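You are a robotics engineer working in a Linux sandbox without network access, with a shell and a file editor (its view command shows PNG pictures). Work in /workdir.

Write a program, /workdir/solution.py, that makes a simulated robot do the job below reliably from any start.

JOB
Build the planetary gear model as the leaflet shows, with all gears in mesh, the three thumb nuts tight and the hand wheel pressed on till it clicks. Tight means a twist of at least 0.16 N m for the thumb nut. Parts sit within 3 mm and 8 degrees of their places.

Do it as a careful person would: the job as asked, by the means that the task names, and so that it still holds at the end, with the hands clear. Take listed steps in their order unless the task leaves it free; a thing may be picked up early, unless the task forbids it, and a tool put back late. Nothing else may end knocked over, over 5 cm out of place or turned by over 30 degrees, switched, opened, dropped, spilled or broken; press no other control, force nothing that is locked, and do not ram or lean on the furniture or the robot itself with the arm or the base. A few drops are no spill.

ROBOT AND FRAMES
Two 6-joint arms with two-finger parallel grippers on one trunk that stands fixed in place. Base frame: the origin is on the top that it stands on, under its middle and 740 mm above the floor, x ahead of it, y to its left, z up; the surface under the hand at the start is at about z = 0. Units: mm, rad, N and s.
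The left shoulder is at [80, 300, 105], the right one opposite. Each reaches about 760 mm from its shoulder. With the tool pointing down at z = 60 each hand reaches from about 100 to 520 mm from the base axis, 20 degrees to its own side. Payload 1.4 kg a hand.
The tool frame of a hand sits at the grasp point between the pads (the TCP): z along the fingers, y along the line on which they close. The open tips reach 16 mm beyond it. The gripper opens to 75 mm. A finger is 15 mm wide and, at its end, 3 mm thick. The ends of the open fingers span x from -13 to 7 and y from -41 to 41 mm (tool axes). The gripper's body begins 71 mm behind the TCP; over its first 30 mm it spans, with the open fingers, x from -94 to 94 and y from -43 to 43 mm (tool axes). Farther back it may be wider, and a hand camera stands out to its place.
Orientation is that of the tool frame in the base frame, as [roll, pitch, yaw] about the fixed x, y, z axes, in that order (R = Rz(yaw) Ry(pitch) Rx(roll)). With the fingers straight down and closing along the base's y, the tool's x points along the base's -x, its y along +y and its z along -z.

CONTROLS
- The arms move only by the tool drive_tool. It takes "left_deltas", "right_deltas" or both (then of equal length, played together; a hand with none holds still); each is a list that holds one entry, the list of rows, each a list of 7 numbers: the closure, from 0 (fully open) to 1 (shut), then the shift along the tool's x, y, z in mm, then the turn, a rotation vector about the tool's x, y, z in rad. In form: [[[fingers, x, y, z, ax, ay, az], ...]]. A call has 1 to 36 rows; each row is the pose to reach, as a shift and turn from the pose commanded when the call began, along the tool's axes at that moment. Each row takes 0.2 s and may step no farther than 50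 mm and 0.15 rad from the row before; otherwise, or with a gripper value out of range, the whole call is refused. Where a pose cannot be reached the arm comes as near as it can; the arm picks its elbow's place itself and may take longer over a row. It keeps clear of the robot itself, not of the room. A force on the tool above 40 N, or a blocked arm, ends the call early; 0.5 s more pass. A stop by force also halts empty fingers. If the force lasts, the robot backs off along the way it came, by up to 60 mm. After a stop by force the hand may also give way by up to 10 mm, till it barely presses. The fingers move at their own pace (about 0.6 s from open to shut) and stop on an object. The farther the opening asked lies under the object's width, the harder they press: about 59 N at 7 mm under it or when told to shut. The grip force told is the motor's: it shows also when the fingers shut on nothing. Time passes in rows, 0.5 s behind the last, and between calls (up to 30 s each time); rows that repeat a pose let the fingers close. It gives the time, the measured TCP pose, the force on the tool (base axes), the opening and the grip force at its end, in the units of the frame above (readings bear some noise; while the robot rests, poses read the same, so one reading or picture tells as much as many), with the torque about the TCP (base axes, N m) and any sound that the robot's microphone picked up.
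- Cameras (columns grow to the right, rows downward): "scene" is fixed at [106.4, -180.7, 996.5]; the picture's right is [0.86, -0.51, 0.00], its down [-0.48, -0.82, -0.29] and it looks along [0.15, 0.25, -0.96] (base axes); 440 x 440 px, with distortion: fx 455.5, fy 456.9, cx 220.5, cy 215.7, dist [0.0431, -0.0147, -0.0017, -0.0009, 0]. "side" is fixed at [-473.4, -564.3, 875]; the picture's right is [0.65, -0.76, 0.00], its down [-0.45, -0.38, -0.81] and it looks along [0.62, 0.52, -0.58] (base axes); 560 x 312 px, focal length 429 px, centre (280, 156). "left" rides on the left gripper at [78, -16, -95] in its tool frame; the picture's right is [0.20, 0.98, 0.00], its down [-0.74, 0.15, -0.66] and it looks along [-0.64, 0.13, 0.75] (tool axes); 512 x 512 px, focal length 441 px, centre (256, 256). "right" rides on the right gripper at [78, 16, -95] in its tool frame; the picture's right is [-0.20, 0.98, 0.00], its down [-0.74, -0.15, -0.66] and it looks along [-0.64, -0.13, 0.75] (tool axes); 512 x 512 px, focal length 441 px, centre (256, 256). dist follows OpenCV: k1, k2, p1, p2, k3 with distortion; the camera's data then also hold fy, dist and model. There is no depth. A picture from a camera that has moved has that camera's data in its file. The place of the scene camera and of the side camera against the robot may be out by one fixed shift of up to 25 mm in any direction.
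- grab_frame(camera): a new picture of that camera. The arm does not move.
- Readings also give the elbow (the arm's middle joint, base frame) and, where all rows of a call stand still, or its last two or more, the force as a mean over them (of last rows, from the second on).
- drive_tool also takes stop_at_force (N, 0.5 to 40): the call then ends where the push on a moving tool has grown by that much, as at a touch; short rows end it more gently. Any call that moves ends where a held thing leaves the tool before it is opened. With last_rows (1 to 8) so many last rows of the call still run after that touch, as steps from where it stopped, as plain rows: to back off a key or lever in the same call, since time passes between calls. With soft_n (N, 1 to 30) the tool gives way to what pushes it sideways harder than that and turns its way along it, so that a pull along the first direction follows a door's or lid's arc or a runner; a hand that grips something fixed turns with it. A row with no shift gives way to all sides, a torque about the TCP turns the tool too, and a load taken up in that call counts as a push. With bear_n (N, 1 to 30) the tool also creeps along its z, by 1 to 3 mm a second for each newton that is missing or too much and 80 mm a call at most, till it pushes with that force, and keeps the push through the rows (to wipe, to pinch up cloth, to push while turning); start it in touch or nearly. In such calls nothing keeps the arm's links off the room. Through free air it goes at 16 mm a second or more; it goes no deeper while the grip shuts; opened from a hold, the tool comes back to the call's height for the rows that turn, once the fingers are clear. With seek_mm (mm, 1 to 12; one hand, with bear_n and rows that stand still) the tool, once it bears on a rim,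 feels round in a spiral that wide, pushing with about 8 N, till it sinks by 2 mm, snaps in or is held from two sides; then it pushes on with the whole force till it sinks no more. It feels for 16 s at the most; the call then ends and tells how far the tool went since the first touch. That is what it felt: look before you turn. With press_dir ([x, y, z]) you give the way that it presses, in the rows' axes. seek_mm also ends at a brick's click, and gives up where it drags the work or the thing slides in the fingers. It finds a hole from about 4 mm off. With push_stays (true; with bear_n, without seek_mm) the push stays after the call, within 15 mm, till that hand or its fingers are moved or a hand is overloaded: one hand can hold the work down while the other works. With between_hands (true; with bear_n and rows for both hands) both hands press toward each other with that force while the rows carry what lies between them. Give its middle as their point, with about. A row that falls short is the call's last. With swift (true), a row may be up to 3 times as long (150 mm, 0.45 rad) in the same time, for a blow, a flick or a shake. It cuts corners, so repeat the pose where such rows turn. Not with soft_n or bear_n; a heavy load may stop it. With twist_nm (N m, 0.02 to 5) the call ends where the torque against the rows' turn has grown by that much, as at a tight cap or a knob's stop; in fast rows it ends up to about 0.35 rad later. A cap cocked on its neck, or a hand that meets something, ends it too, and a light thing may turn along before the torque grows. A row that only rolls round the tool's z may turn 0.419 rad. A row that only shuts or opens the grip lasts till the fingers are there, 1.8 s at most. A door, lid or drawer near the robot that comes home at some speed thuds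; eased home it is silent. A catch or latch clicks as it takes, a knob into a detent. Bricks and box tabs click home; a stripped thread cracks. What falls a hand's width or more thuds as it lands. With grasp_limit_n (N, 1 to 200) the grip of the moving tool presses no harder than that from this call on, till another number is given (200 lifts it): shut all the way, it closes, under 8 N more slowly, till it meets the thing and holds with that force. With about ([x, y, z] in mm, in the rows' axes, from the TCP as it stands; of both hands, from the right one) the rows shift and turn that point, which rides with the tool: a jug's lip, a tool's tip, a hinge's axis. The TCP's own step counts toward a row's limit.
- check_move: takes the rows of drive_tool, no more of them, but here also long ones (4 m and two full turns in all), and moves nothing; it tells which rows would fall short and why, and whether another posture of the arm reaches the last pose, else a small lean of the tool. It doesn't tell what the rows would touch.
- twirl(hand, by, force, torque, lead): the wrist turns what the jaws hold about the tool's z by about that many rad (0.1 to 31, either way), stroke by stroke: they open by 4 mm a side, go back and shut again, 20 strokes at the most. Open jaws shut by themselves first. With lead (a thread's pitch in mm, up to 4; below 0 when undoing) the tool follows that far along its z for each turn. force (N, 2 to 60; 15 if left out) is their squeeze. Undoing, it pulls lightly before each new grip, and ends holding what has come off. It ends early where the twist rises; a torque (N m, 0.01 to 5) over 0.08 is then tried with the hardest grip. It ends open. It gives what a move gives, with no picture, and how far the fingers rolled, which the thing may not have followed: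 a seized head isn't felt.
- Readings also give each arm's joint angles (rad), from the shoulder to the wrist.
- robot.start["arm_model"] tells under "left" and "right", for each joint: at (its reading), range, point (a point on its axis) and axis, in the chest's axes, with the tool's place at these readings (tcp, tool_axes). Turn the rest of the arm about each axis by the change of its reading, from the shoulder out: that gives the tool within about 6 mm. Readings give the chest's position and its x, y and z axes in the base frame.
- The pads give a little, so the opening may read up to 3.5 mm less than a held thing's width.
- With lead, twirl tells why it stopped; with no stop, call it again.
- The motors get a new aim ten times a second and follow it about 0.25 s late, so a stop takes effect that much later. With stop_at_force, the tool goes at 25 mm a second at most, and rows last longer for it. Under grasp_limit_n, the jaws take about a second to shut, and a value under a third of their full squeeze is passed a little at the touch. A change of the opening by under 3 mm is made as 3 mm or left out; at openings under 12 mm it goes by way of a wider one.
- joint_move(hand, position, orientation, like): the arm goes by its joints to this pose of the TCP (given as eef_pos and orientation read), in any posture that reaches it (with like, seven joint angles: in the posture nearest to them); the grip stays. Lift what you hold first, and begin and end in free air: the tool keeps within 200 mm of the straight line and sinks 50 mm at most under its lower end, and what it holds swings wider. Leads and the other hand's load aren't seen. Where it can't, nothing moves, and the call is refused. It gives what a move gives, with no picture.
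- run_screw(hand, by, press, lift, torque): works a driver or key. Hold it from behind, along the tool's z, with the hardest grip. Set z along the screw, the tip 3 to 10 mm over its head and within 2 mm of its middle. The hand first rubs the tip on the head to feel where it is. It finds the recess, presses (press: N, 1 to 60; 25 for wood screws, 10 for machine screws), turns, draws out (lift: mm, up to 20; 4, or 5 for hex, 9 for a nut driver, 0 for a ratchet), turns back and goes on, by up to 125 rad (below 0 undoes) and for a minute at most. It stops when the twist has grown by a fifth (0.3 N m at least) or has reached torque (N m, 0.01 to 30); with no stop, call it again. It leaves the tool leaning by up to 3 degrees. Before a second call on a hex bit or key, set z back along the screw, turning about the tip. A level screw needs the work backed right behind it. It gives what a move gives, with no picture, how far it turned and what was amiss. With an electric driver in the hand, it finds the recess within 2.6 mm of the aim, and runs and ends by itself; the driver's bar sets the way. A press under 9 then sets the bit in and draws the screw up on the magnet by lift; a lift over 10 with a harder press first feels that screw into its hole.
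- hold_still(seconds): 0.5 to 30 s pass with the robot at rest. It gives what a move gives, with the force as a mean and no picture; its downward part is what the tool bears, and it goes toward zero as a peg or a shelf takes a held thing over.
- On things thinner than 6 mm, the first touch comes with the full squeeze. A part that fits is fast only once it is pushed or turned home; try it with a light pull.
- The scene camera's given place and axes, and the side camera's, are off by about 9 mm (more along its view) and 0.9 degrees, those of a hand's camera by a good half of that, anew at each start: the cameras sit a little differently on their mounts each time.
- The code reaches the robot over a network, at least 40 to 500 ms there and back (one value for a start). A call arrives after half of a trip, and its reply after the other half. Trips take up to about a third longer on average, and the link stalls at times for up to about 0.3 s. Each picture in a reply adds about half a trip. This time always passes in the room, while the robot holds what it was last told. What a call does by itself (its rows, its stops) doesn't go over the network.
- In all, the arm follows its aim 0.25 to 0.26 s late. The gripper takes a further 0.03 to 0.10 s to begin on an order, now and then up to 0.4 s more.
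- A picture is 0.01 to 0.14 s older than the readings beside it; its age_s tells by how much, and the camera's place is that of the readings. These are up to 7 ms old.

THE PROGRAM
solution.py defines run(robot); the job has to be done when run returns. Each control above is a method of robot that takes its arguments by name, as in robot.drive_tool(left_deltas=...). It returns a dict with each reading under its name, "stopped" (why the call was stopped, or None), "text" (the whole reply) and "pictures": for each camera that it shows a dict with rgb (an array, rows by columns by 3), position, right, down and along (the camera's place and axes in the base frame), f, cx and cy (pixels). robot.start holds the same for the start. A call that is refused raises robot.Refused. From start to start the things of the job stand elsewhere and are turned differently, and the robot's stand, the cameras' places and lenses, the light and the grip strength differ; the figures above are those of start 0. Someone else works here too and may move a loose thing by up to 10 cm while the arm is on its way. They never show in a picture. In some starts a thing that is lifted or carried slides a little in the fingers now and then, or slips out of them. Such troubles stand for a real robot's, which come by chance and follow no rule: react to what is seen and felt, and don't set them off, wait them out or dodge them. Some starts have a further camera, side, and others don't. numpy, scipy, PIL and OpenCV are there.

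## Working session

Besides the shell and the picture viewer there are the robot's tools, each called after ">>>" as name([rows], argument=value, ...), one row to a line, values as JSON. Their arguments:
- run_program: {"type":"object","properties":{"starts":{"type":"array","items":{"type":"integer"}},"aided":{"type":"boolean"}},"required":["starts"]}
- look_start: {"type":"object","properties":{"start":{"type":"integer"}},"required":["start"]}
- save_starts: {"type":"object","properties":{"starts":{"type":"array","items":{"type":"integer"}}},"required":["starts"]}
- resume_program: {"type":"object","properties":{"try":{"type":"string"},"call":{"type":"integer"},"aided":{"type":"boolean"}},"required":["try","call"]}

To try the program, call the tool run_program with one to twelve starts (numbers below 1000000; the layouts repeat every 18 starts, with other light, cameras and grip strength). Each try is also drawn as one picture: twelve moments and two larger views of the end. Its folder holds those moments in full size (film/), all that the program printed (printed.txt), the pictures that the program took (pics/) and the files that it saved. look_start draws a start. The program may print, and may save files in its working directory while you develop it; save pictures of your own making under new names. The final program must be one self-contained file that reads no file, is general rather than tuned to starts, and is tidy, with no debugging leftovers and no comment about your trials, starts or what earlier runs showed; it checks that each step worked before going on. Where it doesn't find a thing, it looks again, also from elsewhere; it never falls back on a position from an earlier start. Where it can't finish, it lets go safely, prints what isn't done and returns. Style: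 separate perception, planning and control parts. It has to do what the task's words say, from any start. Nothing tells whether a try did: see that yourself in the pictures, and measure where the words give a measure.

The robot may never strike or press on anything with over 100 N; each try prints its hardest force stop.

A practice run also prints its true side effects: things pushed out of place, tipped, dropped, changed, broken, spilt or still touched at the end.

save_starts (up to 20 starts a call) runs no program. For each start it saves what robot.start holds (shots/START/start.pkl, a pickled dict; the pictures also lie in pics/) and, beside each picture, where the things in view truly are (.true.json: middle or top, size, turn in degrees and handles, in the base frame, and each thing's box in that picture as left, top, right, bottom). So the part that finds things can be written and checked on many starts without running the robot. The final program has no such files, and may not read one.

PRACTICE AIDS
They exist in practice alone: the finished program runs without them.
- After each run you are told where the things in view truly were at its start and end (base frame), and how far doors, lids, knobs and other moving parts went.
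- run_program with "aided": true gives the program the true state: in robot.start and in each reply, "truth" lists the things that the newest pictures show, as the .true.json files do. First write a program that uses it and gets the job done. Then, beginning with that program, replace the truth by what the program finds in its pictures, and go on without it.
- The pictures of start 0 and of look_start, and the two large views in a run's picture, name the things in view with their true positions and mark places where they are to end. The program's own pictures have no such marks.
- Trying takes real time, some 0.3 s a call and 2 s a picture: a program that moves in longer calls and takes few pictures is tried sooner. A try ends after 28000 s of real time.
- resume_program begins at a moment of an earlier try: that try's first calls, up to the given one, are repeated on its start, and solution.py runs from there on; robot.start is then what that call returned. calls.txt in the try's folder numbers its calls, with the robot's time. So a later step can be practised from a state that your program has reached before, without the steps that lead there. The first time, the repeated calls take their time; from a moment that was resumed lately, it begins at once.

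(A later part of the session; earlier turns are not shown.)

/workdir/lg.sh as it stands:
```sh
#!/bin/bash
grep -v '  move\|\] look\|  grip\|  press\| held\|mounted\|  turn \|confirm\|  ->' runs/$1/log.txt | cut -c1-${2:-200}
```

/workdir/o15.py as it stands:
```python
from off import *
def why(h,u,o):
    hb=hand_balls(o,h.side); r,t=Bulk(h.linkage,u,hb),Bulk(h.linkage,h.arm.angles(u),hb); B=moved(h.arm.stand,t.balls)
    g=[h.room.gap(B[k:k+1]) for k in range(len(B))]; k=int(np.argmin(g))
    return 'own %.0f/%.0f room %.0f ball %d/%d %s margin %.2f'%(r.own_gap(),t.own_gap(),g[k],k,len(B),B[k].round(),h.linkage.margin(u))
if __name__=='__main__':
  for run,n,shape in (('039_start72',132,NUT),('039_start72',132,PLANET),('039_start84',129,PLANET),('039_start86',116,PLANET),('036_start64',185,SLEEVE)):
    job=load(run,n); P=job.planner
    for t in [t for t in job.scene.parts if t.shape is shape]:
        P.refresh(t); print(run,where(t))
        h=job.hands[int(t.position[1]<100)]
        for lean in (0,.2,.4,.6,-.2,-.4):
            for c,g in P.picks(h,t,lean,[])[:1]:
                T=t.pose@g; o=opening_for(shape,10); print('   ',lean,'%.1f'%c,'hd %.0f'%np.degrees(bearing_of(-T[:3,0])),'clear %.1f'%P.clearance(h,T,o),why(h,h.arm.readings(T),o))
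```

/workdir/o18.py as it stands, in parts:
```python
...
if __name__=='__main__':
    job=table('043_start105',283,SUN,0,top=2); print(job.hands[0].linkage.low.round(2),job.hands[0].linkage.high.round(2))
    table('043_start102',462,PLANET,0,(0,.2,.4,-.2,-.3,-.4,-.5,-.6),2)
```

```bash
cd /workdir && cat src/20*.py
```

```text
# ======================================================================
# Shapes: what the parts look like. An edge is a row of (point, tangent).
# ======================================================================

def line(a, b, step):
    a, b = np.array(a, float), np.array(b, float)
    length = norm(b - a)
    n = max(1, int(round(length / step)))
    return np.c_[a + (np.arange(n)[:, None] + 0.5) / n * (b - a), np.tile((b - a) / length, (n, 1))]


def arc(r, z, step, middle=0.0, span=2 * PI, centre=(0, 0)):
    n = max(1, int(round(r * span / step)))
    a = middle + ((np.arange(n) + 0.5) / n - 0.5) * span
    return np.c_[centre[0] + r * np.cos(a), centre[1] + r * np.sin(a), z + 0 * a, -np.sin(a), np.cos(a), 0 * a]


def near_arc(r, z, step, eye, centre=(0, 0), far=False):
    return arc(r, z, step, bearing_of(eye[:2] - centre) + PI * far, 2.7, centre)


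def rim(r, z, step, eye, facing):
    """The outer circle of a face that looks up (1) or down (-1): all of it if the face is seen, else its near side."""
    return arc(r, z, step) if (eye[2] - z) * facing > 0 else near_arc(r, z, step, eye)


def flanks(r, z0, z1, step, eye, centre=(0, 0)):
    """The two lines along which a cylinder's side turns out of sight."""
    d = eye[:2] - centre
    half = np.arccos(min(1, r / max(norm(d), 1e-6)))
    a, b = (np.r_[centre, 0] + r * ray(bearing_of(d) + s * half) for s in (1, -1))
    return np.r_[line(a + z0 * UP, a + z1 * UP, step), line(b + z1 * UP, b + z0 * UP, step)]


def repeated(edges, count):
    turns = [rz(2 * PI * k / count).T for k in range(count)]
    return np.vstack([np.c_[edges[:, :3] @ R, edges[:, 3:] @ R] for R in turns])


def teeth(count, root, tip, root_half, tip_half, z, step):
    """The face outline of a gear that has a tooth on its x axis."""
    return repeated(np.r_[
        line((root, -root_half, z), (tip, -tip_half, z), step), line((tip, tip_half, z), (root, root_half, z), step),
        arc(np.hypot(root, root_half), z, step, PI / count, 2 * PI / count - 2.6 * root_half / root)], count)


def behind_tubes(points, eye, tubes):
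    """Which points are hidden by upright tubes (x, y, inner radius, outer radius, bottom, top)."""
    x, y, inner, outer, z0, z1 = np.array(tubes, float).T[:, :, None]
    d = eye - points
    rise = np.where(np.abs(d[:, 2]) < 1e-6, 1e-6, d[:, 2])
    s0, s1 = np.clip(np.sort([(z0 - points[:, 2]) / rise, (z1 - points[:, 2]) / rise], 0), 0, 1)
    ox, oy = points[:, 0] - x, points[:, 1] - y
    nearest = np.clip(-(ox * d[:, 0] + oy * d[:, 1]) / (d[:, 0] ** 2 + d[:, 1] ** 2 + 1e-9), s0, s1)
    r0, r1, least = (np.hypot(ox + s * d[:, 0], oy + s * d[:, 1]) for s in (s0, s1, nearest))
    return ((s1 > s0) & (least < outer) & (np.maximum(r0, r1) > inner)).any(0)


class Shape:
    name = ""
    radius = height = 0.0
    period = 0.0            # the turn that maps it onto itself; 0 if it is round
    levels = (0.0, 6.0)     # heights at which it may rest: table and parts board
    face = None             # height of the face by which it is found, if not the top
    foot = 0.0              # height at which its full width begins
    tumble = PI / 2         # how far it can lie from upright; past a right angle only if its two ends differ
    dark = False            # whether it is darker than anything behind it
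    crank = 0.0             # the height of a handle that stands somewhere on its top

    def tubes(self):
        """Tubes that make up the body."""
        return [(0, 0, -1, self.radius, 0, self.height)]

    def edges(self, eye, step):
        raise NotImplementedError

    def plainness(self, eye):
        """How well its outline shows from this side, against that of other shapes."""
        return 1.0

    def steady_edges(self, eye, step):
        """The edges that stay where they are when the part turns on its seat."""
        return self.edges(eye, step)

    def hides(self, points, eye, grow):
        return behind_tubes(points, eye, np.array(self.tubes()) + np.array([0, 0, -1, 1, -1, 1]) * grow)

    def outline(self, eye, step):
        edges = self.edges(eye, step)
        return edges[~self.hides(edges[:, :3], eye, -0.6)]

    def against_background(self, edges, eye):
        """Those of these edges that do not have the part itself behind them."""
        return edges[~self.hides(edges[:, :3], -10 * eye, -0.6)]

    @cached_property
    def hull(self):
        """Points on the outside of the body."""
        return np.vstack([arc(r, z, r / 3, centre=(x, y))[:, :3] for x, y, _, r, *ends in self.tubes() for z in ends])

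    @property
    def middle(self):
        return (self.foot + self.height) / 2 * UP

    def centred(self, R, point):
        """Its pose when it is turned by R and has its middle at a point."""
        return pose(R, point - R @ self.middle)

    def lowest(self, T):
        return apply(T, self.hull)[:, 2].min()

    def orientations(self):
        """A coarse grid of all the ways in which it can lie."""
        spins = np.arange(0, self.period, min(PI / 18, self.period / 2)) if self.period else [0.0]
        return [rz(way) @ ry(tilt) @ rz(spin - way) for tilt in np.arange(0, self.tumble + 0.1, PI / 10) for spin in spins
                for way in np.linspace(0, 2 * PI, int(1 + 20 * abs(np.sin(tilt))), endpoint=False)]


class Bush(Shape):
    """A round part with a bore and like ends. `circles` (radius, depth) are seen on its faces."""

    def __init__(self, name, radius, height, circles, foot=0.0, levels=Shape.levels):
        self.name, self.radius, self.height = name, radius, height
        self.circles, self.foot, self.levels = circles, foot, levels

    def tubes(self):
        return [(0, 0, 4.3, self.radius, self.foot, self.height)]

    def edges(self, eye, step):
        r, h = self.radius, self.height
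        faces = [arc(r, h - depth if eye[2] > h else depth, step) for r, depth in self.circles if not 0 < eye[2] < h]
        return np.vstack([rim(r, h, step, eye, 1), rim(r, self.foot, step, eye, -1),
                          flanks(r, self.foot + 0.5, h - 0.5, step, eye), *faces])


class Nut(Bush):
    tumble, hub = PI, 8.0

    def tubes(self):
        return super().tubes() + [(0, 0, 4.3, self.hub, 0, self.foot)]

    def from_above(self, eye):
        return eye[2] > self.height + 0.3 * norm(eye)

    def plainness(self, eye):
        return 1.0 if self.from_above(eye) else 0.88

    def edges(self, eye, step):
        if self.from_above(eye):
            return super().edges(eye, step)
        hub = np.r_[arc(self.hub - 0.3, 0.3, step), flanks(self.hub, 0.5, self.foot - 0.5, step, eye)]
        steps = [near_arc(self.hub, z, step, eye) for z in (0.3, self.foot - 0.5) if eye[2] < -0.6 * norm(eye)]
        return np.vstack([super().edges(eye, step), self.against_background(hub, eye), *steps])


class Planet(Shape):
    name, radius, height, period = "planet gear", 20.5, 12.0, PI / 6
    tooth = (14.42, 20.15, 1.85, 0.69)
    bore = 7.45

    def tubes(self):
        return [(0, 0, self.bore, 18.0, 0, self.height)]

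    def edges(self, eye, step):
        return np.r_[teeth(12, *self.tooth, self.height, step), self.steady_edges(eye, step)]

    def steady_edges(self, eye, step):
        return arc(self.bore, self.height, step)


class Sun(Shape):
    name, radius, height, period, face = "sun gear", 20.5, 46.0, PI / 6, 12.0
    shaft, shoulder, stub, crown, tumble = 7.9, 36.0, 4.9, 3.8, 2.1

    def tubes(self):
        return [(0, 0, -1, 18.0, 0, self.face), (0, 0, -1, self.shaft + 0.3, 0, self.shoulder),
                (0, 0, -1, self.stub, 0, self.height - 0.6)]

    def from_above(self, eye):
        return eye[2] > self.face + 0.45 * norm(eye)

    def plainness(self, eye):
        return 1.0 if self.from_above(eye) else 0.8

    def edges(self, eye, step):
        if self.from_above(eye):
            return np.r_[teeth(12, *Planet.tooth, self.face, step), self.steady_edges(eye, step)]
        tip = Planet.tooth[1]
        edges = [teeth(12, *Planet.tooth, z, step) for z in (0, self.face)] + [repeated(line((tip, 0, 1), (tip, 0, 11), step), 12)]
        edges += [arc(self.shaft - 0.4, self.shoulder, step), arc(self.crown, self.height, step), self.steady_edges(eye, step)]
        return np.vstack([self.against_background(np.vstack(edges), eye), *[arc(4.2, 0, step)] * int(eye[2] < -0.2 * norm(eye))])

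    def steady_edges(self, eye, step):
        steep = eye[2] - self.height > norm(eye[:2])
        return np.r_[near_arc(self.shaft, self.face, step, eye),
                     flanks(self.shaft, self.face + 1, self.shoulder - 1, step, eye),
                     flanks(self.stub, self.shoulder + 1, self.height - 1.5, step, eye),
                     near_arc(*((self.stub, self.height - 1.1) if steep else (self.crown, self.height)), step, eye, far=True)]


class Ring(Shape):
    name, radius, height, period, tumble = "ring gear", 66.0, 20.0, PI / 18, 0.7
    tooth = (57.2, 53.6, 2.62, 1.05)

    def tubes(self):
        return [(0, 0, 54.0, self.radius, 0, self.height)]

    def edges(self, eye, step):
        r, h = self.radius, self.height
        return np.r_[arc(r, h, step), near_arc(r, 0, step, eye), flanks(r, 1, h - 1, step, eye),
                     teeth(36, *self.tooth, h, step)]

    def steady_edges(self, eye, step):
        return np.zeros((0, 6))


class Bridge(Shape):
    name, radius, height, period, levels = "bridge", 47.0, 6.0, 2 * PI / 3, (0.0, 6.0, 20.0)
    span, end, crotch, hole, bore, tumble = 36.0, 11.0, 17.2, 4.15, 8.3, 0.7

    def tubes(self):
        return [(0, 0, self.bore, 17.0, 0, self.height)] + [
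            (*r * ray(k * self.period)[:2], inner, 11.5, 0, self.height)
            for k in range(3) for r, inner in ((22, -1), (self.span, self.hole))]

    def contour(self, z, step):
        corner = self.crotch * ray(PI / 3)
        d = corner - self.span * ray(0)
        half = bearing_of(d) - np.arccos(self.end / norm(d))
        a, b = corner + z * UP, self.span * ray(0) + self.end * ray(half) + z * UP
        mirror = np.array([1, -1, 1])
        return repeated(np.r_[line(a * mirror, b * mirror, step), arc(self.end, z, step, 0, 2 * half, (self.span, 0)),
                              line(b, a, step)], 3)

    def edges(self, eye, step):
        low = self.contour(0, step)
        sight = (eye - low[:, :3]) / norm(eye)
        return np.r_[self.contour(self.height, step), low[np.cross(sight, low[:, 3:])[:, 2] > 0.25],
                     repeated(arc(self.hole, self.height, step, centre=(self.span, 0)), 3), arc(self.bore, self.height, step)]


class Wheel(Shape):
    """Red all over and with rounded edges, so only its silhouette is plain."""
    name, radius, height, foot = "hand wheel", 21.9, 22.0, 12.7
    fillet, hub, crank, tumble = 1.5, 9.0, 17.0, PI

    def plainness(self, eye):
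        return 0.85

    def tubes(self):
        return [(0, 0, -1, self.radius, self.foot, self.height), (0, 0, -1, self.hub, 0, self.foot)]

    def edges(self, eye, step):
        bottom, top = self.foot + self.fillet, self.height - self.fillet
        edges = arc(self.radius - self.fillet, 0, step)
        out, sight = edges[:, :3] / (self.radius - self.fillet), eye - edges[:, :3] - self.middle
        slope = np.arctan(-np.sum(sight * out, 1) / sight[:, 2])[:, None]
        edges[:, :3] += self.fillet * (np.cos(slope) * out + np.sin(slope) * UP) + np.where(slope > 0, top, bottom) * UP
        below = [rim(self.hub, 0, step, eye, -1)] if eye[2] < 0.4 * norm(eye) else []
        return np.vstack([edges, flanks(self.radius, bottom, top, 2 * step, eye), *below])


class Base(Shape):
    """The slate with its pins. Its frame lies in the middle of its top, x toward a post."""
    name, radius, height, period, levels = "base", 75.0, 0.0, 2 * PI, (25.0,)
    bevel, shank, thread, post_top, thread_foot, pin_top = 1.35, 3.75, 4.03, 51.0, 36.4, 28.0
    posts = [36.0 * ray(k * 2 * PI / 3) for k in range(3)]

    def __init__(self):
        self.mounted = []       # (shape, pose) of the parts that are on it

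    def tubes(self):
        pins = [(*p[:2], -1, self.shank, 0, self.post_top - 1) for p in self.posts] + [(0, 0, -1, self.shank, 0, self.pin_top - 2)]
        return pins + [(*apply(T, (x, y, 0))[:2], inner, outer, z0 + T[2, 3], z1 + T[2, 3])
                       for shape, T in self.mounted for x, y, inner, outer, z0, z1 in shape.tubes()]

    def hides(self, points, eye, grow):
        on_top = points + (eye - points) * points[:, 2:] / np.minimum(points[:, 2:] - eye[2], -1)
        return (points[:, 2] < -4) & (np.abs(on_top[:, :2]).max(1) < self.radius + grow) | super().hides(points, eye, grow)

    def edges(self, eye, step):
        edges = []
        for k in range(4):
            R = rz(k * PI / 2)
            reach, z = (self.radius, -self.bevel) if eye @ R[:, 0] - self.radius + eye[2] > 0 else (self.radius - self.bevel, 0)
            edges.append(line(R @ (reach, -73, z), R @ (reach, 73, z), 2 * step))
        for c in (p[:2] for p in self.posts):
            edges += [flanks(self.shank, 2, self.thread_foot - 1, 2 * step, eye, c), near_arc(self.shank, 0, step, eye, c),
                      flanks(self.thread, self.thread_foot + 1, self.post_top - 2, step, eye, c),
                      near_arc(self.thread, self.thread_foot, step, eye, c), arc(3.0, self.post_top, step, centre=c)]
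        edges += [flanks(self.shank, 2, self.pin_top - 3, 2 * step, eye), near_arc(self.shank, 0, step, eye),
                  near_arc(self.shank, self.pin_top - 1.9, step, eye), arc(2.3, self.pin_top, step)]
        for shape, T in self.mounted:
            own = shape.steady_edges(apply(inverse(T), eye), step * (1 if shape is SUN else 2))
            edges.append(np.c_[apply(T, own[:, :3]), own[:, 3:] @ T[:3, :3].T])
        return np.vstack(edges)


class Bench(Shape):
    """The near corner of the wooden bench to the left of the table. Its frame lies on top of that corner."""
    name, radius, period, top, thickness = "bench", 100.0, 2 * PI, 117.0, 32.0

    def outline(self, eye, step):
        return np.vstack([line((0, 0, z), (*end, z), 2 * step) for z in (0, -self.thickness) for end in ((220, 0), (0, 130))])


SPACER = Bush("spacer", 9.08, 8.0, [(4.08, 0.65)], foot=0.15)
BEARING = Bush("bearing", 11.05, 7.0, [(9.3, 0.0), (6.0, 0.0)], levels=(0.0, 6.0, 14.0))
SLEEVE = Bush("sleeve", 6.5, 18.0, [(4.6, 0.0)])
NUT = Nut("thumb nut", 12.15, 14.4, [(4.0, 0.0)], foot=4.5)
PLANET, SUN, RING, BRIDGE, WHEEL = Planet(), Sun(), Ring(), Bridge(), Wheel()

# Corners of the finger on the tool's +y side; y is counted from its pad.
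FINGER = np.array([[-52.1, 2.5, -37.3], [-17.95, 0.1, 0.2], [-4.96, 0.07, 14.7], [5.55, 0, 14.4],
                   [6.0, 2.7, 15.3], [6.1, 7.6, -12.4], [6.4, 23.0, -49.6], [6.2, 3.0, -55.0]])
FINGER_ROOT = np.array([[6, 0, -70], [6, 26, -70], [-70, 0, -60], [-70, 20, -60], [6, 0, -12]])
TIP = 16.0


def on_finger(points, side, opening):
    return np.asarray(points, float) * (1, side, 1) + (0, side * opening / 2, 0)


class Fingers(Shape):
    dark = True

    def __init__(self, opening):
        self.opening = opening

    def outline(self, eye, step):
        edges = []
        for side in (1, -1):
            corner = on_finger(FINGER, side, self.opening)
            outside = side * eye[1] - self.opening / 2
            pairs = [(3, 4), (4, 5), (5, 6)] + [(0, 1), (1, 2), (2, 3)] * int(outside < -4) + [(7, 3)] * int(outside > 3)
            for a, b in (corner[list(pair[::side])] for pair in pairs):
                edges.append(line(a + 0.08 * (b - a), b - 0.08 * (b - a), step * (1 if min(a[2], b[2]) > 0 else 2.5)))
        return np.vstack(edges)
```

```bash
cd /workdir && sed -i "s/table('043_start105',283/table('043_start105',263/; s/table('043_start102',462/table('043_start102',434/" o18.py && python3 o18.py; ./lg.sh 043_start102 260 | head -70
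```

```text
043_start105 sun gea(70,429,-0.1 t0|0.31/3) stand (0.51 2.20 1.01 | -0.2 -0.7 0.0) offs [ 0.01  0.03 -0.01 -0.05  0.01  0.03] bench [281. 620. 117.] 22.0
  lean 0.0 hd  105 slant 0.00 m 0.27 gap -12 clear 81 box/1 -12 sh/106 -0 own -12/-0 room 187 ball 113/124 [ 74. 509. 124.  18.] margin 0.47 [ 1.56 -1.94  2.24 -0.26  0.01  0.24]
  lean 0.0 hd    0 slant 0.00 m 0.20 gap -15 clear 81 box/70 -15 box/78 -6 own -15/-6 room 147 ball 121/124 [141. 491. 214.  40.] margin 0.40 [ 1.15 -2.08  2.32 -0.2   0.01 -1.18]
  lean 0.2 hd    0 slant 0.20 m 0.18 gap -17 clear 87 box/78 -17 box/78 -6 own -17/-6 room 178 ball 52/124 [132. 443. 117.  22.] margin 0.37 [ 1.41 -2.15  2.33 -0.17 -0.19 -1.44]
  lean 0.2 hd  120 slant 0.20 m 0.31 gap -17 clear 87 box/17 -17 box/25 -6 own -17/-6 room 201 ball 121/124 [ 71. 500. 231.  40.] margin 0.47 [ 1.5  -2.18  2.34 -0.29  0.12  0.55]
  lean 0.4 hd  -15 slant 0.40 m 0.05 gap -17 clear 84 box/68 -17 box/84 -6 own -17/-6 room 199 ball 52/124 [114. 432. 129.  22.] margin 0.06 [ 1.68 -2.05  2.29 -0.04 -0.37 -2.  ]
  lean 0.4 hd    0 slant 0.40 m 0.12 gap -18 clear 84 box/78 -18 box/86 -9 own -18/-9 room 192 ball 52/124 [112. 443. 129.  22.] margin 0.31 [ 1.7  -2.13  2.32 -0.1  -0.39 -1.74]
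  lean 0.6 hd    0 slant 0.60 m 0.00 gap -17 clear 60 box/78 -17 box/86 -12 own -17/-12 room 208 ball 52/124 [ 91. 442. 136.  22.] margin 0.00 [ 1.96 -2.    2.3  -0.01 -0.55 -2.06]
  lean 0.6 hd   45 slant 0.60 m 0.27 gap -20 clear 60 box/78 -20 box/78 -14 own -20/-14 room 211 ball 105/124 [ 94. 435. 136.  22.] margin 0.34 [ 1.95 -2.47  2.47 -0.23 -0.54 -1.13]
  lean -0.2 hd   90 slant 0.20 m 0.18 gap -9 clear 65 box/54 -9 box/1 5 own -9/5 room 160 ball 121/124 [ 74. 575. 189.  40.] margin 0.38 [ 1.51 -1.7   2.12 -0.17 -0.    0.03]
  lean -0.2 hd  105 slant 0.20 m 0.18 gap -13 clear 65 box/1 -13 box/1 2 own -13/2 room 185 ball 113/124 [ 70. 526. 108.  18.] margin 0.38 [ 1.6  -1.72  2.13 -0.18 -0.04  0.19]
  lean -0.4 hd   90 slant 0.40 m 0.09 gap -9 clear 46 box/54 -9 box/1 4 own -9/4 room 151 ball 121/124 [ 73. 604. 158.  40.] margin 0.28 [ 1.52 -1.49  2.01 -0.07 -0.01  0.02]
  lean -0.4 hd  105 slant 0.40 m 0.09 gap -12 clear 46 box/1 -12 box/1 1 own -12/1 room 183 ball 109/124 [ 47. 514. 119.  45.] margin 0.29 [ 1.64 -1.5   2.02 -0.08 -0.07  0.15]
  lean -0.6 hd   90 slant 0.60 m -0.01 gap -8 clear 26 box/54 -8 box/1 4 own -8/4 room 147 ball 121/124 [ 72. 627. 122.  40.] margin 0.17 [ 1.52 -1.29  1.9   0.03 -0.02  0.02]
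  lean -0.6 hd  105 slant 0.60 m 0.00 gap -11 clear 26 box/1 -11 box/1 0 own -11/0 room 182 ball 109/124 [ 42. 530. 101.  45.] margin 0.18 [ 1.66 -1.3   1.92  0.02 -0.09  0.12]
[-3.02 -3.11 -0.21 -2.87 -1.54 -2.06] [2.58 0.49 2.81 0.21 1.54 2.06]
043_start102 planet (254,570,5.7 t16|1.28/12) stand (-3.24 -0.54 -2.17 | 0.1 -0.8 0.0) offs [-0.01  0.02 -0.01  0.01  0.01 -0.02] bench [278. 610. 117.] 22.0
  lean 0.0 hd  170 slant 0.29 m 0.13 gap -16 clear 52 up/120 166 up/120 166 own 166/166 room -16 ball 101/124 [256. 630.  76.  16.] margin 0.23 [ 1.13 -1.07  1.4  -0.09 -0.12  1.83]
  lean 0.0 hd  141 slant 0.29 m 0.11 gap -35 clear 44 up/120 166 up/120 166 own 166/166 room -35 ball 101/124 [274. 624.  77.  16.] margin 0.27 [ 1.13 -0.99  1.29 -0.06 -0.12  1.31]
  lean 0.2 hd  167 slant 0.32 m 0.02 gap -32 clear 0 up/120 166 up/120 166 own 166/166 room -32 ball 101/124 [271. 627.  77.  16.] margin 0.14 [ 1.04 -1.02  1.29  0.02  0.05  1.92]
  lean 0.2 hd  109 slant 0.12 m 0.23 gap -40 clear 59 up/120 166 up/120 166 own 166/166 room -40 ball 102/124 [285. 613.  85.  15.] margin 0.39 [ 1.04 -1.05  1.34 -0.19  0.01  0.89]
  lean 0.4 hd   52 slant 0.26 m 0.56 gap -31 clear 63 box/106 121 box/106 118 own 121/118 room -31 ball 105/124 [300. 615. 108.  22.] margin 0.63 [ 1.04 -1.25  1.6  -0.53 -0.21 -0.1 ]
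  lean 0.4 hd  108 slant 0.16 m 0.37 gap -36 clear 63 up/120 166 up/120 166 own 166/166 room -36 ball 103/124 [285. 616.  96.  15.] margin 0.54 [ 0.96 -1.17  1.48 -0.33  0.16  0.95]
  lean -0.2 hd  173 slant 0.38 m 0.22 gap -14 clear 36 box/52 164 box/52 161 own 164/161 room -14 ball 106/124 [317. 616. 138.  16.] margin 0.31 [ 1.22 -1.1   1.49 -0.18 -0.29  1.75]
  lean -0.2 hd  -71 slant 0.12 m -0.01 gap -23 clear 53 up/120 166 up/120 166 own 166/166 room -23 ball 121/124 [325. 601. 197.  40.] margin -0.01 [ 0.85 -1.23  1.58 -0.25 -0.01 -2.07]
  lean -0.3 hd  -72 slant 0.10 m 0.04 gap -7 clear 48 up/120 166 up/120 165 own 166/165 room -7 ball 48/124 [298. 580.  87.  16.] margin 0.04 [ 0.8  -1.27  1.64 -0.32  0.07 -2.02]
  lean -0.3 hd  175 slant 0.45 m 0.26 gap -11 clear 27 box/52 160 box/52 157 own 160/157 room -11 ball 62/124 [267. 601.  11.   0.] margin 0.35 [ 1.27 -1.1   1.54 -0.22 -0.38  1.71]
  lean -0.4 hd  -72 slant 0.16 m 0.08 gap -2 clear 44 up/120 164 up/120 164 own 164/164 room -2 ball 1/124 [278. 590.   8.   0.] margin 0.08 [ 0.75 -1.3   1.71 -0.39  0.16 -1.98]
  lean -0.4 hd  177 slant 0.53 m 0.30 gap -11 clear 18 box/52 157 box/52 154 own 157/154 room -11 ball 62/124 [266. 601.  12.   0.] margin 0.39 [ 1.31 -1.1   1.57 -0.25 -0.47  1.67]
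  lean -0.5 hd  -73 slant 0.25 m 0.12 gap -3 clear 36 up/120 162 up/120 161 own 162/161 room -3 ball 1/124 [278. 591.   9.   0.] margin 0.12 [ 0.71 -1.32  1.76 -0.46  0.25 -1.94]
  lean -0.5 hd  179 slant 0.62 m 0.33 gap -10 clear 0 box/52 154 box/52 151 own 154/151 room -10 ball 62/124 [265. 602.  13.   0.] margin 0.43 [ 1.35 -1.09  1.61 -0.29 -0.56  1.63]
  lean -0.6 hd  -73 slant 0.34 m 0.16 gap -3 clear 27 up/120 159 up/120 158 own 159/158 room -3 ball 1/124 [278. 591.  11.   0.] margin 0.16 [ 0.66 -1.33  1.82 -0.52  0.34 -1.9 ]
  lean -0.6 hd -179 slant 0.70 m 0.36 gap -10 clear 0 box/52 151 box/52 148 own 151/148 room -10 ball 54/124 [269. 598.   8.   0.] margin 0.47 [ 1.39 -1.07  1.64 -0.31 -0.65  1.59]
043_start102 planet (234,471,6.1 t0|3.07/13) stand (-3.24 -0.54 -2.17 | 0.1 -0.8 0.0) offs [-0.01  0.02 -0.01  0.01  0.01 -0.02] bench [278. 610. 117.] 22.0
  lean 0.0 hd  -15 slant 0.00 m 0.45 gap 68 clear 50 box/106 91 box/106 91 own 91/91 room 68 ball 48/124 [249. 505.  90.  16.] margin 0.64 [ 0.64 -1.49  1.91 -0.43 -0.   -0.88]
  lean 0.0 hd  -45 slant 0.00 m 0.45 gap 79 clear 51 box/101 113 box/101 110 own 113/110 room 79 ball 48/124 [264. 493.  90.  16.] margin 0.64 [ 0.6  -1.56  1.98 -0.44 -0.   -1.37]
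  lean 0.2 hd  -15 slant 0.20 m 0.54 gap 66 clear 49 box/106 76 box/106 75 own 76/75 room 66 ball 48/124 [234. 509.  90.  16.] margin 0.73 [ 0.75 -1.61  2.   -0.52 -0.17 -0.98]
  lean 0.2 hd   15 slant 0.20 m 0.61 gap 49 clear 50 box/106 51 box/106 49 own 51/49 room 55 ball 52/124 [286. 511. 106.  22.] margin 0.80 [ 0.76 -1.62  2.02 -0.59 -0.09 -0.47]
  lean 0.4 hd  -15 slant 0.40 m 0.60 gap 64 clear 49 box/106 66 box/106 64 own 66/64 room 68 ball 48/124 [219. 513.  88.  16.] margin 0.73 [ 0.88 -1.69  2.09 -0.59 -0.36 -1.1 ]
  lean 0.4 hd   75 slant 0.40 m 0.64 gap 58 clear 64 sh/107 84 sh/107 79 own 84/79 room 58 ball 52/124 [220. 516. 117.  22.] margin 0.64 [ 0.7  -1.78  2.17 -0.75  0.23  0.59]
  lean -0.2 hd  -45 slant 0.20 m 0.44 gap 88 clear 37 box/94 118 box/94 116 own 118/116 room 88 ball 41/124 [266. 500.  63.   0.] margin 0.62 [ 0.47 -1.49  1.96 -0.42  0.19 -1.23]
  lean -0.2 hd  135 slant 0.20 m 0.44 gap 43 clear 40 box/50 98 box/50 95 own 98/95 room 43 ball 121/124 [213. 585. 188.  40.] margin 0.63 [ 1.07 -1.51  1.97 -0.43 -0.19  1.3 ]
  lean -0.3 hd  135 slant 0.30 m 0.43 gap 43 clear 36 box/50 97 box/50 94 own 97/94 room 43 ball 121/124 [198. 598. 177.  40.] margin 0.62 [ 1.13 -1.46  1.96 -0.41 -0.28  1.23]
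  lean -0.3 hd  -45 slant 0.30 m 0.42 gap 91 clear 26 box/94 121 box/94 118 own 121/118 room 91 ball 1/124 [247. 497.  12.   0.] margin 0.61 [ 0.42 -1.44  1.94 -0.4   0.28 -1.16]
  lean -0.4 hd  -75 slant 0.40 m 0.44 gap 93 clear 27 box/101 105 box/101 103 own 105/103 room 93 ball 106/124 [208. 498. 156.  16.] margin 0.44 [ 0.32 -1.64  2.19 -0.59  0.4  -1.62]
  lean -0.4 hd  135 slant 0.40 m 0.41 gap 45 clear 33 box/49 96 box/49 93 own 96/93 room 45 ball 121/124 [184. 611. 163.  40.] margin 0.60 [ 1.19 -1.41  1.94 -0.39 -0.37  1.16]
  lean -0.5 hd  -75 slant 0.50 m 0.52 gap 101 clear 17 box/101 105 box/101 103 own 105/103 room 101 ball 1/124 [259. 487.  15.   0.] margin 0.52 [ 0.26 -1.61  2.21 -0.61  0.5  -1.54]
  lean -0.5 hd  165 slant 0.50 m 0.44 gap 48 clear 23 box/52 52 box/52 48 own 52/48 room 72 ball 101/124 [203. 517.  80.  16.] margin 0.45 [ 1.29 -1.64  2.23 -0.63 -0.5   1.61]
  lean -0.6 hd  -75 slant 0.60 m 0.59 gap 101 clear 7 box/101 105 box/101 104 own 105/104 room 101 ball 1/124 [259. 487.  16.   0.] margin 0.59 [ 0.2  -1.56  2.23 -0.63  0.6  -1.47]
  lean -0.6 hd  165 slant 0.60 m 0.51 gap 48 clear 13 box/52 51 box/52 48 own 51/48 room 75 ball 101/124 [197. 519.  76.  16.] margin 0.52 [ 1.35 -1.59  2.25 -0.65 -0.6   1.54]
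[132] search () ['spacer']
[172] base (276.10 197.78 25.17 | -0.1 0.1 -7.0) bench [  1.46 412.27  91.83] 22.0 lacking [] bearing(278,44,13.9 t0|3.38/15) bearing(277,-16,14.1 t0|1.73/11) bearing(277,-76,14.1 t0|1.40/7) bridge(357,356,20.0 t0|3.14/13) hand wh(359,-138,6.1 t0|2.34/8) plane
[172] ===== spacer on the centre pin  t=334 cpu=70 real=526 mem=237
[172] take left spacer(220,-16,6.1 t0|2.65/10) cost 1.4  tilt 0.00
[193]  ONPIN spacer z 0.80 (seat 0) 0.77 seen 0.69
[193] ===== spacer on the centre pin placed z 0.80 t=378 cpu=74 real=574 mem=237
[193] ===== spacer on post 1  t=378 cpu=74 real=574 mem=237
[193] take left spacer(219,-76,6.1 t0|2.55/10) cost 1.6  tilt 0.00
[216]  ONPIN spacer z 0.92 (seat 0) 0.74 seen 0.69
[216] ===== spacer on post 1 placed z 0.92 t=423 cpu=77 real=625 mem=238
[216] ===== spacer on post 2  t=423 cpu=77 real=625 mem=238
[216] take right spacer(37,-153,0.0 t0|0.91/4) cost 5.9 RELAY [126.   2.   0.] tilt 0.00
[227] set_down [126.   2.   0.] 5.852363059850958
[233] take left spacer(127,3,0.0 t0|1.00/1) cost 1.4  tilt 0.00
[256]  ONPIN spacer z 0.92 (seat 0) 0.76 seen 0.70
[256] ===== spacer on post 2 placed z 0.92 t=500 cpu=81 real=712 mem=238
[256] ===== spacer on post 3  t=500 cpu=81 real=712 mem=238
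[256] take right spacer(416,-184,4.2 t31|1.23/4) cost 7.4 RELAY [126.   2.   0.] tilt 0.13
[267] set_down [126.   2.   0.] 7.365182376064476
[274] take left spacer(126,2,0.0 t0|1.00/1) cost 1.4  tilt 0.00
[299]  ONPIN spacer z 1.51 (seat 0) 0.71 seen 0.74
[299] ===== spacer on post 3 placed z 1.51 t=584 cpu=84 real=906 mem=238
[308]  ONPIN spacer z 1.11 (seat 0) 0.73 seen 0.73
[308] ===== spacer on post 3 placed z 1.11 t=601 cpu=85 real=923 mem=238
[308] ===== bearing on post 1  t=601 cpu=85 real=923 mem=238
[308] take left bearing(278,44,13.9 t0|3.59/16) cost 1.6  tilt 0.00
[329]  ONPIN bearing z 8.31 (seat 8) 0.65 seen 0.84
[329] ===== bearing on post 1 placed z 8.31 t=641 cpu=88 real=979 mem=238
[329] ===== bearing on post 2  t=641 cpu=88 real=979 mem=238
[329] take left bearing(277,-16,14.0 t0|2.25/14) cost 1.7  tilt 0.00
[355]  ONPIN bearing z 7.89 (seat 8) 0.70 seen 0.84
[355] ===== bearing on post 2 placed z 7.89 t=689 cpu=90 real=1050 mem=240
[355] ===== bearing on post 3  t=689 cpu=90 real=1050 mem=240
[355] take left bearing(277,-76,14.1 t0|3.05/15) cost 2.0  tilt 0.00
[375]  ONPIN bearing z 8.09 (seat 8) 0.68 seen 0.83
[375] ===== bearing on post 3 placed z 8.09 t=732 cpu=92 real=1109 mem=240
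[375] ===== sun gear  t=732 cpu=92 real=1109 mem=240
[375] take left sun gea(151,389,0.1 t0|0.33/5) cost 1.8  tilt 0.00
[396]  ONPIN sun gear z 7.55 (seat 8) 0.62 seen 1.00
[396] ===== sun gear placed z 7.55 t=773 cpu=94 real=1160 mem=240
[396] ===== planet gear on post 1  t=773 cpu=94 real=1160 mem=240
[396] take left planet (233,399,6.1 t0|1.02/11) cost 1.3  tilt 0.00
[434]  ONPIN planet gear z 8.22 (seat 8) 0.75 seen 0.82
[434] ===== planet gear on post 1 placed z 8.22 t=837 cpu=97 real=1251 mem=317
[434] ===== planet gear on post 2  t=837 cpu=97 real=1251 mem=317
[434] take left planet (234,471,6.1 t0|3.07/13) cost 1.4  tilt 0.00
[462]  ONPIN planet gear z 7.88 (seat 8) 0.68 seen 0.86
[462] ===== planet gear on post 2 placed z 7.88 t=886 cpu=99 real=1323 mem=317
[462] ===== planet gear on post 3  t=886 cpu=99 real=1323 mem=317
[462] TROUBLE ('no planet gear is within reach', array([254.02, 569.92,   5.77])) <- build advance bring choose
planet gear on post 3: no planet gear is within reach
[462] ##### recover planet gear on post 3 [254.02 569.92   5.77] t=886 cpu=99 real=1323 mem=317
[466] search (array([254.02, 569.92,   5.77]),) ['planet gear']
[486] ##### recovered bridge(357,356,20.0 t0|3.14/13) hand wh(359,-138,6.0 t0|2.62/9) planet (254,570,5.8 t16|1.21/8) ring ge(419,498,5.7 t0|1.52/7) sleeve(335,-16,6.0 t0|2.83/15) sleeve(335,-76,6.2 t0|2.65/12) sleeve(241,-188,0.1 t0|0.76/10) thumb n(396,43,5.
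[486] ===== planet gear on post 3  t=936 cpu=105 real=1368 mem=317
[486] TROUBLE ('no planet gear is within reach', array([253.88, 570.01,   5.8 ])) <- build advance bring choose
planet gear on post 3: no planet gear is within reach
[486] ##### recover planet gear on post 3 [253.88 570.01   5.8 ] t=936 cpu=106 real=1369 mem=317
[488] search (array([253.88, 570.01,   5.8 ]),) ['planet gear']
[551] search (array([253.88, 570.01,   5.8 ]), (0.8, -0.8)) ['planet gear']
[658] ##### recovered bridge(357,356,19.9 t0|5.11/22) hand wh(359,-138,5.8 t0|5.18/17) planet (254,570,6.0 t16|3.94/25) ring ge(419,498,5.7 t0|4.05/18) sleeve(335,-16,6.1 t0|4.41/25) sleeve(335,-76,6.2 t0|4.64/21) sleeve(241,-187,0.2 t0|1.76/17) thumb n(395,43
[658] ===== planet gear on post 3  t=1223 cpu=135 real=1644 mem=317
[658] TROUBLE ('no planet gear is within reach', array([253.73, 569.9 ,   5.99])) <- build advance bring choose
planet gear on post 3: no planet gear is within reach
[658] ##### recover planet gear on post 3 [253.73 569.9    5.99] t=1223 cpu=136 real=1644 mem=317
[660] search (array([253.73, 569.9 ,   5.99]),) ['planet gear']
[736] search (array([253.73, 569.9 ,   5.99]), (0.8, -0.8)) ['planet gear']
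[831] ##### recovered bridge(357,356,19.9 t0|6.95/30) hand wh(359,-138,5.7 t0|7.62/25) planet (254,570,5.6 t16|4.19/29) ring ge(419,498,5.8 t0|6.53/29) sleeve(335,-16,6.1 t0|6.03/35) sleeve(335,-76,6.2 t0|6.60/30) sleeve(241,-187,0.2 t0|2.60/23) thumb n(395,43
[831] ===== planet gear on post 3  t=1509 cpu=166 real=1924 mem=317
[831] TROUBLE ('no planet gear is within reach', array([253.99, 569.92,   5.63])) <- build advance bring choose
```

```bash
cd /workdir && grep -h "^\[[0-9]*\] base" runs/043_*/log.txt runs/039_*/log.txt | cut -c1-110; ls runs/043_start102/ov | head -40; cat mont.py; sed -n 1,224p src/40*.py
```

```text
[108] base (317.83 142.78 25.28 | 0.0 0.1 7.7) bench [  0.51 410.41  91.72] 3.0 lacking [] bearing(344,-5,14.0
[150] base (308.21 57.73 25.31 | -0.1 0.2 0.2) bench [  5.14 402.12  91.69] 22.0 lacking [] bearing(337,-97,13
[172] base (276.10 197.78 25.17 | -0.1 0.1 -7.0) bench [  1.46 412.27  91.83] 22.0 lacking [] bearing(278,44,1
[138] base (305.37 48.72 25.36 | -0.1 0.1 -1.8) bench [ -1.9  410.33  91.64] 22.0 lacking [] bearing(324,-111,
[110] base (318.14 -53.18 25.18 | -0.0 0.1 -1.6) bench [ -0.59 412.81  91.82] 22.0 lacking [] bearing(341,-210
[130] base (281.23 210.11 25.17 | -0.0 0.2 -0.1) bench [  0.16 409.47  91.83] 22.0 lacking [] bearing(298,71,1
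[211] base (313.55 -58.92 25.20 | -0.1 0.2 -0.7) bench [  2.76 409.3   91.8 ] 22.0 lacking ['sun gear'] bearin
[122] base (315.83 -55.69 25.07 | -0.0 0.1 -6.9) bench [  6.21 410.88  91.93] 22.0 lacking [] bearing(332,-207
[132] base (330.33 50.65 25.22 | -0.1 0.0 -0.4) bench [ -1.34 411.15  91.78] 3.0 lacking [] bearing(332,-109,1
[124] base (330.77 31.17 25.09 | -0.0 0.1 -0.7) bench [  0.28 413.63  91.91] 3.0 lacking [] bearing(341,-172,1
[132] base (323.62 153.04 25.10 | 0.0 0.1 8.7) bench [  4.68 407.94  91.9 ] 3.0 lacking [] bearing(336,0,13.8 
[138] base (318.46 31.80 25.05 | -0.1 0.2 3.7) bench [ -3.77 409.68  91.95] 22.0 lacking [] bearing(334,-108,1
[121] base (309.25 47.31 25.22 | -0.0 0.0 10.0) bench [  2.26 411.25  91.78] 3.0 lacking [] bearing(333,-102,1
[121] base (312.01 37.43 25.07 | -0.0 0.1 5.1) bench [ -0.47 411.16  91.93] 3.0 lacking [] bearing(336,-169,14
[130] base (329.10 36.95 25.38 | -0.0 0.1 -1.2) bench [ -8.76 412.35  91.62] 22.0 lacking [] bearing(345,-110,
[114] base (255.59 132.07 25.19 | 0.0 0.1 0.3) bench [ -1.23 413.48  91.81] 22.0 lacking [] bearing(281,-13,13
[226] base (338.45 -48.35 25.13 | -0.0 0.2 9.3) bench [  2.26 411.47  91.87] 3.0 lacking ['sun gear'] bearing(
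[139] base (324.42 144.91 25.25 | 0.0 0.3 2.0) bench [ -0.5  410.35  91.75] 3.0 lacking [] bearing(334,-5,13.8
[129] base (272.63 199.36 24.99 | 0.0 0.2 -7.1) bench [  5.53 410.24  92.01] 3.0 lacking [] bearing(274,46,13.
[116] base (319.02 -51.89 25.20 | -0.0 0.1 -1.7) bench [ -1.34 410.48  91.8 ] 3.0 lacking [] bearing(341,-209,
0011_look.jpg
0013_look.jpg
0015_look.jpg
0017_look.jpg
0019_look.jpg
0021_look.jpg
0023_look.jpg
0025_look.jpg
0027_look.jpg
0029_look.jpg
0031_look.jpg
0033_look.jpg
0035_look.jpg
0037_look.jpg
0039_look.jpg
0041_look.jpg
0043_look.jpg
0045_look.jpg
0047_look.jpg
0049_look.jpg
0060_look.jpg
0062_look.jpg
0064_look.jpg
0066_look.jpg
0068_look.jpg
0070_look.jpg
0072_look.jpg
0074_look.jpg
0076_look.jpg
0078_look.jpg
0080_look.jpg
0082_look.jpg
0084_look.jpg
0086_look.jpg
0088_look.jpg
0091_look.jpg
0093_look.jpg
0095_look.jpg
0097_look.jpg
0099_look.jpg
import sys, cv2, numpy as np
def mont(ims, cols, labels=None):
    h=max(i.shape[0] for i in ims); w=max(i.shape[1] for i in ims)
    rows=(len(ims)+cols-1)//cols
    M=np.zeros((rows*h,cols*w,3),np.uint8)
    for k,i in enumerate(ims):
        r,c=divmod(k,cols)
        M[r*h:r*h+i.shape[0],c*w:c*w+i.shape[1]]=i
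        if labels: cv2.putText(M,str(labels[k]),(c*w+4,r*h+16),cv2.FONT_HERSHEY_SIMPLEX,0.5,(0,255,255),1,cv2.LINE_AA)
    return M
if __name__=='__main__':
    out=sys.argv[1]; cols=int(sys.argv[2]); s=float(sys.argv[3])
    ims=[cv2.resize(cv2.imread(f),None,fx=s,fy=s,interpolation=cv2.INTER_CUBIC if s>1 else cv2.INTER_AREA) for f in sys.argv[4:]]
    cv2.imwrite(out,mont(ims,cols,[f[-28:] for f in sys.argv[4:]]))

# ======================================================================
# Perception: one estimate of the arms' true kinematics and of where things lie
# ======================================================================

class ArmModel:
    """An arm's linkage with the errors that its readings do not show."""

    SPREAD = dict(offset=[0.05] * 6, gain=[0.01] * 6, sag=[1e-6, 0.005, 0.005, 0.015, 0.02, 1e-6], play=[0.002] * 6,
                  stretch=[1.5] * 3, foot=[15, 15, 15, 0.007, 0.007], mount=[0.4, 0.3, 0.4, 0.002, 0.002, 0.002])
    SIGMA = np.concatenate(list(SPREAD.values()))
    MIDDLE = np.array([0.0, -1.0, 1.3, -0.3, 0.0, 0.0])
    PLAY = 0.0015

    def __init__(self, linkage, side, mount):
        self.linkage, self.side, self.seen_mount = linkage, side, mount
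        self.balance = np.ones(3)       # gains that make grey things grey in its camera
        self.set(np.zeros(len(self.SIGMA)))

    def set(self, x):
        self.x = x
        parts = np.split(x * self.SIGMA, np.cumsum([len(v) for v in self.SPREAD.values()])[:-1])
        self.offset, self.gain, self.sag, self.play, self.stretch, foot, mount = parts
        self.stand = shift(*self.linkage.foot) @ from_twist(np.r_[foot, 0]) @ shift(*-self.linkage.foot)
        self.mount = self.seen_mount @ from_twist(mount)

    def load(self, u):
        """The torque of the arm's own weight about each joint, roughly, in N m."""
        T, axes, points = self.linkage.chain(u)
        centres = np.r_[(points[1:4] + points[2:5]) / 2, [0.7 * points[5] + 0.3 * T[:3, 3]]]
        carried = np.array([1.2, 1.0, 0.5, 1.0]) * (np.array([1, 2, 3, 5]) >= np.arange(6)[:, None])
        lever = carried @ centres - carried.sum(1)[:, None] * points
        return np.sum(np.cross(lever, -0.00981 * UP) * axes, 1)

    def joint_error(self, u, slack, load):
        return self.offset + self.gain * (u - self.MIDDLE) + self.sag * load + self.play * slack

    def angles(self, u, slack=0.0):
        """The true joint angles at these readings; `slack` (-1 to 1) tells which way each joint last moved."""
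        return u + self.joint_error(u, slack, self.load(u))

    def tool(self, u, slack):
        return self.stand @ self.linkage.chain(self.angles(u, slack), self.stretch)[0]

    def readings(self, T, slack=0.0):
        """The joint readings at which the tool is truly at T, or None."""
        true = u = self.linkage.angles(inverse(self.stand) @ T, self.stretch)
        if true is None:
            return None
        for _ in range(2):
            u = true - self.joint_error(u, slack, self.load(u))
        return u

    def camera(self, u, slack, load):
        """The camera's pose, and how the errors move it (as twists in the world's frame)."""
        T, axes, points = self.linkage.chain(u + self.joint_error(u, slack, load), self.stretch)
        C = self.stand @ T @ self.mount
        joints = np.c_[np.cross(points, axes), axes].T
        links = np.diff(points[1:5], axis=0)
        arm = np.c_[joints, joints * (u - self.MIDDLE), joints * load, joints * slack,
                    np.c_[links / norm(links, axis=1)[:, None], np.zeros((3, 3))].T]
        J = np.c_[adjoint(self.stand) @ arm, adjoint(shift(*self.linkage.foot))[:, :5], adjoint(C)]
        return C, J * self.SIGMA


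@dataclass(eq=False)
class Thing:
    shape: Shape
    pose: np.ndarray
    level: float = None     # the height of what it lies flat on, if that is known
    scores: dict = field(default_factory=dict)

    @property
    def position(self):
        return self.pose[:3, 3]


@dataclass(eq=False)
class View:
    """One picture: the arm's state, what was fitted in it, and the error that is the picture's own."""
    arm: ArmModel
    u: np.ndarray
    slack: np.ndarray
    picture: Picture
    fits: dict = field(default_factory=dict)
    jitter: np.ndarray = field(default_factory=lambda: np.zeros(6))
    number: object = field(default_factory=object)

    @property
    def tool(self):
        return self.arm.tool(self.u, self.slack) @ from_twist(self.jitter)

    @property
    def camera(self):
        return self.tool @ self.arm.mount


class Map:
    """Least-squares estimate over all views. Older views are folded into a Gaussian prior."""

    JITTER = information(0.35, 0.35, 0.35, 0.0018, 0.0018, 0.0018)
    FLOOR = np.diag([0.05, 0.05, 0.05, 0.002, 0.002, 0.002]) ** 2

    def __init__(self, arms):
        self.arms, self.things, self.views = list(arms), [], []
        size = len(self.arms) * len(ArmModel.SIGMA)
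        self.H, self.b, self.covariance = np.eye(size), np.zeros(size), np.eye(size)
        self.anchors = {}

    def columns(self, item):
        n = len(ArmModel.SIGMA)
        if isinstance(item, ArmModel):
            return n * self.arms.index(item) + np.arange(n)
        return n * len(self.arms) + 6 * self.things.index(item) + np.arange(6)

    def add(self, shape, T, spread=(30, 30, 30, 0.5, 0.5, 0.5)):
        thing = Thing(shape, T, shape.levels[0] if isinstance(shape, Base) else None)
        self.things.append(thing)
        self.anchors[thing] = T
        self.H, self.b, self.covariance = np.pad(self.H, (0, 6)), np.pad(self.b, (0, 6)), np.pad(self.covariance, (0, 6))
        self.H[-6:, -6:], self.covariance[-6:, -6:] = information(*spread), np.diag(np.square(spread))
        return thing

    def remove(self, thing):
        """Drops a thing, but keeps what it has told about the arms."""
        if any(thing in view.fits for view in self.views):
            self.fold()
        out = self.columns(thing)
        self.add_rest(thing, self.H, self.b, self.state()[out])
        keep = np.setdiff1d(np.arange(len(self.b)), out)
        gain = self.H[np.ix_(keep, out)] @ np.linalg.inv(self.H[np.ix_(out, out)])
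        self.H, self.b = self.H[np.ix_(keep, keep)] - gain @ self.H[np.ix_(out, keep)], self.b[keep] - gain @ self.b[out]
        self.covariance = self.covariance[np.ix_(keep, keep)]
        self.things.remove(thing)
        del self.anchors[thing]

    def state(self):
        return np.concatenate([arm.x for arm in self.arms] + [to_twist(inverse(self.anchors[t]) @ t.pose) for t in self.things])

    def add_rest(self, thing, H, b, at=np.zeros(6)):
        """Adds the belief that a thing lies flat on its level; `at` is the state in which it has its present pose."""
        if thing.level is not None:
            R = thing.pose[:3, :3]
            J = np.zeros((3, 6))
            J[0, :3], J[1:, 3:] = R[2] / 0.25, -(R @ skew(UP))[:2] / 0.002
            miss = np.r_[(thing.level - thing.position[2]) / 0.25, -R[:2, 2] / 0.002]
            c = self.columns(thing)
            H[np.ix_(c, c)] += J.T @ J
            b[c] += J.T @ (miss + J @ at)

    def choose_levels(self, H, b):
        """Decides from the pictures alone which parts lie flat, and on what."""
        covariance = np.linalg.inv(H)
        step = covariance @ b
        for thing in (t for t in self.things if not isinstance(t.shape, Base)):
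            c = self.columns(thing)
            T = thing.pose @ from_twist(step[c])
            doubt = np.sqrt(np.diag(covariance)[c])
            level = min(thing.shape.levels, key=lambda z: abs(z - T[2, 3]))
            flat = doubt[2] < 1.3 and abs(level - T[2, 3]) < 2 and tilt_of(T) < 0.035 + 2 * min(norm(doubt[3:5]), 0.025)
            thing.level = level if flat else None

    def equations(self, view):
        """The normal equations of a view: over its jitter, then its arm and its things."""
        C, arm = view.arm.camera(view.u, view.slack, view.arm.load(view.u))
        moves = np.c_[adjoint(C @ inverse(view.arm.mount)), arm]
        C = view.camera
        n = moves.shape[1]
        H, b = np.zeros((n + 6 * len(view.fits),) * 2), np.zeros(n + 6 * len(view.fits))
        for k, (thing, fit) in enumerate(view.fits.items()):
            soften = np.linalg.inv(np.eye(6) + fit.H @ self.FLOOR)
            Hk, bk = soften @ fit.H, soften @ fit.b
            error = to_twist(inverse(fit.pose) @ inverse(C) @ thing.pose)
            weight = 1 / np.sqrt(1 + error @ Hk @ error / 30)
            J = np.c_[-adjoint(inverse(thing.pose)) @ moves, np.eye(6)]
            c = np.r_[:n, n + 6 * k:n + 6 * k + 6]
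            H[np.ix_(c, c)] += weight * J.T @ Hk @ J
            b[c] += weight * J.T @ (bk - Hk @ error)
        weight = 1 / (1 + view.jitter @ self.JITTER @ view.jitter / 50)
        H[:6, :6] += weight * self.JITTER
        b[:6] -= weight * self.JITTER @ view.jitter
        own = np.linalg.solve(H[:6, :6], np.c_[H[:6, 6:], b[:6]])
        columns = np.concatenate([self.columns(item) for item in [view.arm, *view.fits]])
        return columns, H[6:, 6:] - H[6:, :6] @ own[:, :-1], b[6:] - H[6:, :6] @ own[:, -1], own

    def solve(self, rounds=2):
        for _ in range(rounds):
            H, b = self.H.copy(), self.b - self.H @ self.state()
            parts = [self.equations(view) for view in self.views]
            for c, Hv, bv, _ in parts:
                H[np.ix_(c, c)] += Hv
                b[c] += bv
            for thing in (t for t in self.things if isinstance(t.shape, Base)):
                self.add_rest(thing, H, b)
            self.choose_levels(H, b)
            for thing in (t for t in self.things if not isinstance(t.shape, Base)):
                self.add_rest(thing, H, b)
            step = np.linalg.solve(H, b)
            for arm in self.arms:
                arm.set(arm.x + step[self.columns(arm)])
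            for thing in self.things:
                thing.pose = thing.pose @ from_twist(step[self.columns(thing)])
            for view, (c, _, _, own) in zip(self.views, parts):
                view.jitter = view.jitter + own[:, -1] - own[:, :-1] @ step[c]
        self.covariance = np.linalg.inv(H)

    def fold(self):
        """Moves all open views into the prior."""
        self.b = self.b - self.H @ self.state()
        self.anchors = {thing: thing.pose for thing in self.things}
        for c, Hv, bv, _ in map(self.equations, self.views):
            self.H[np.ix_(c, c)] += Hv
            self.b[c] += bv
        self.b += self.H @ self.state()
        self.views = []

    def doubt(self, view, thing):
        """Covariance of a thing's pose against a view's camera, in the thing's frame."""
        C, arm = view.arm.camera(view.u, view.slack, view.arm.load(view.u))
        back = adjoint(inverse(thing.pose))
        J, K = np.c_[-back @ arm, np.eye(6)], back @ adjoint(C @ inverse(view.arm.mount))
        c = np.r_[self.columns(view.arm), self.columns(thing)]
        return J @ self.covariance[np.ix_(c, c)] @ J.T + K @ np.linalg.inv(self.JITTER) @ K.T
```

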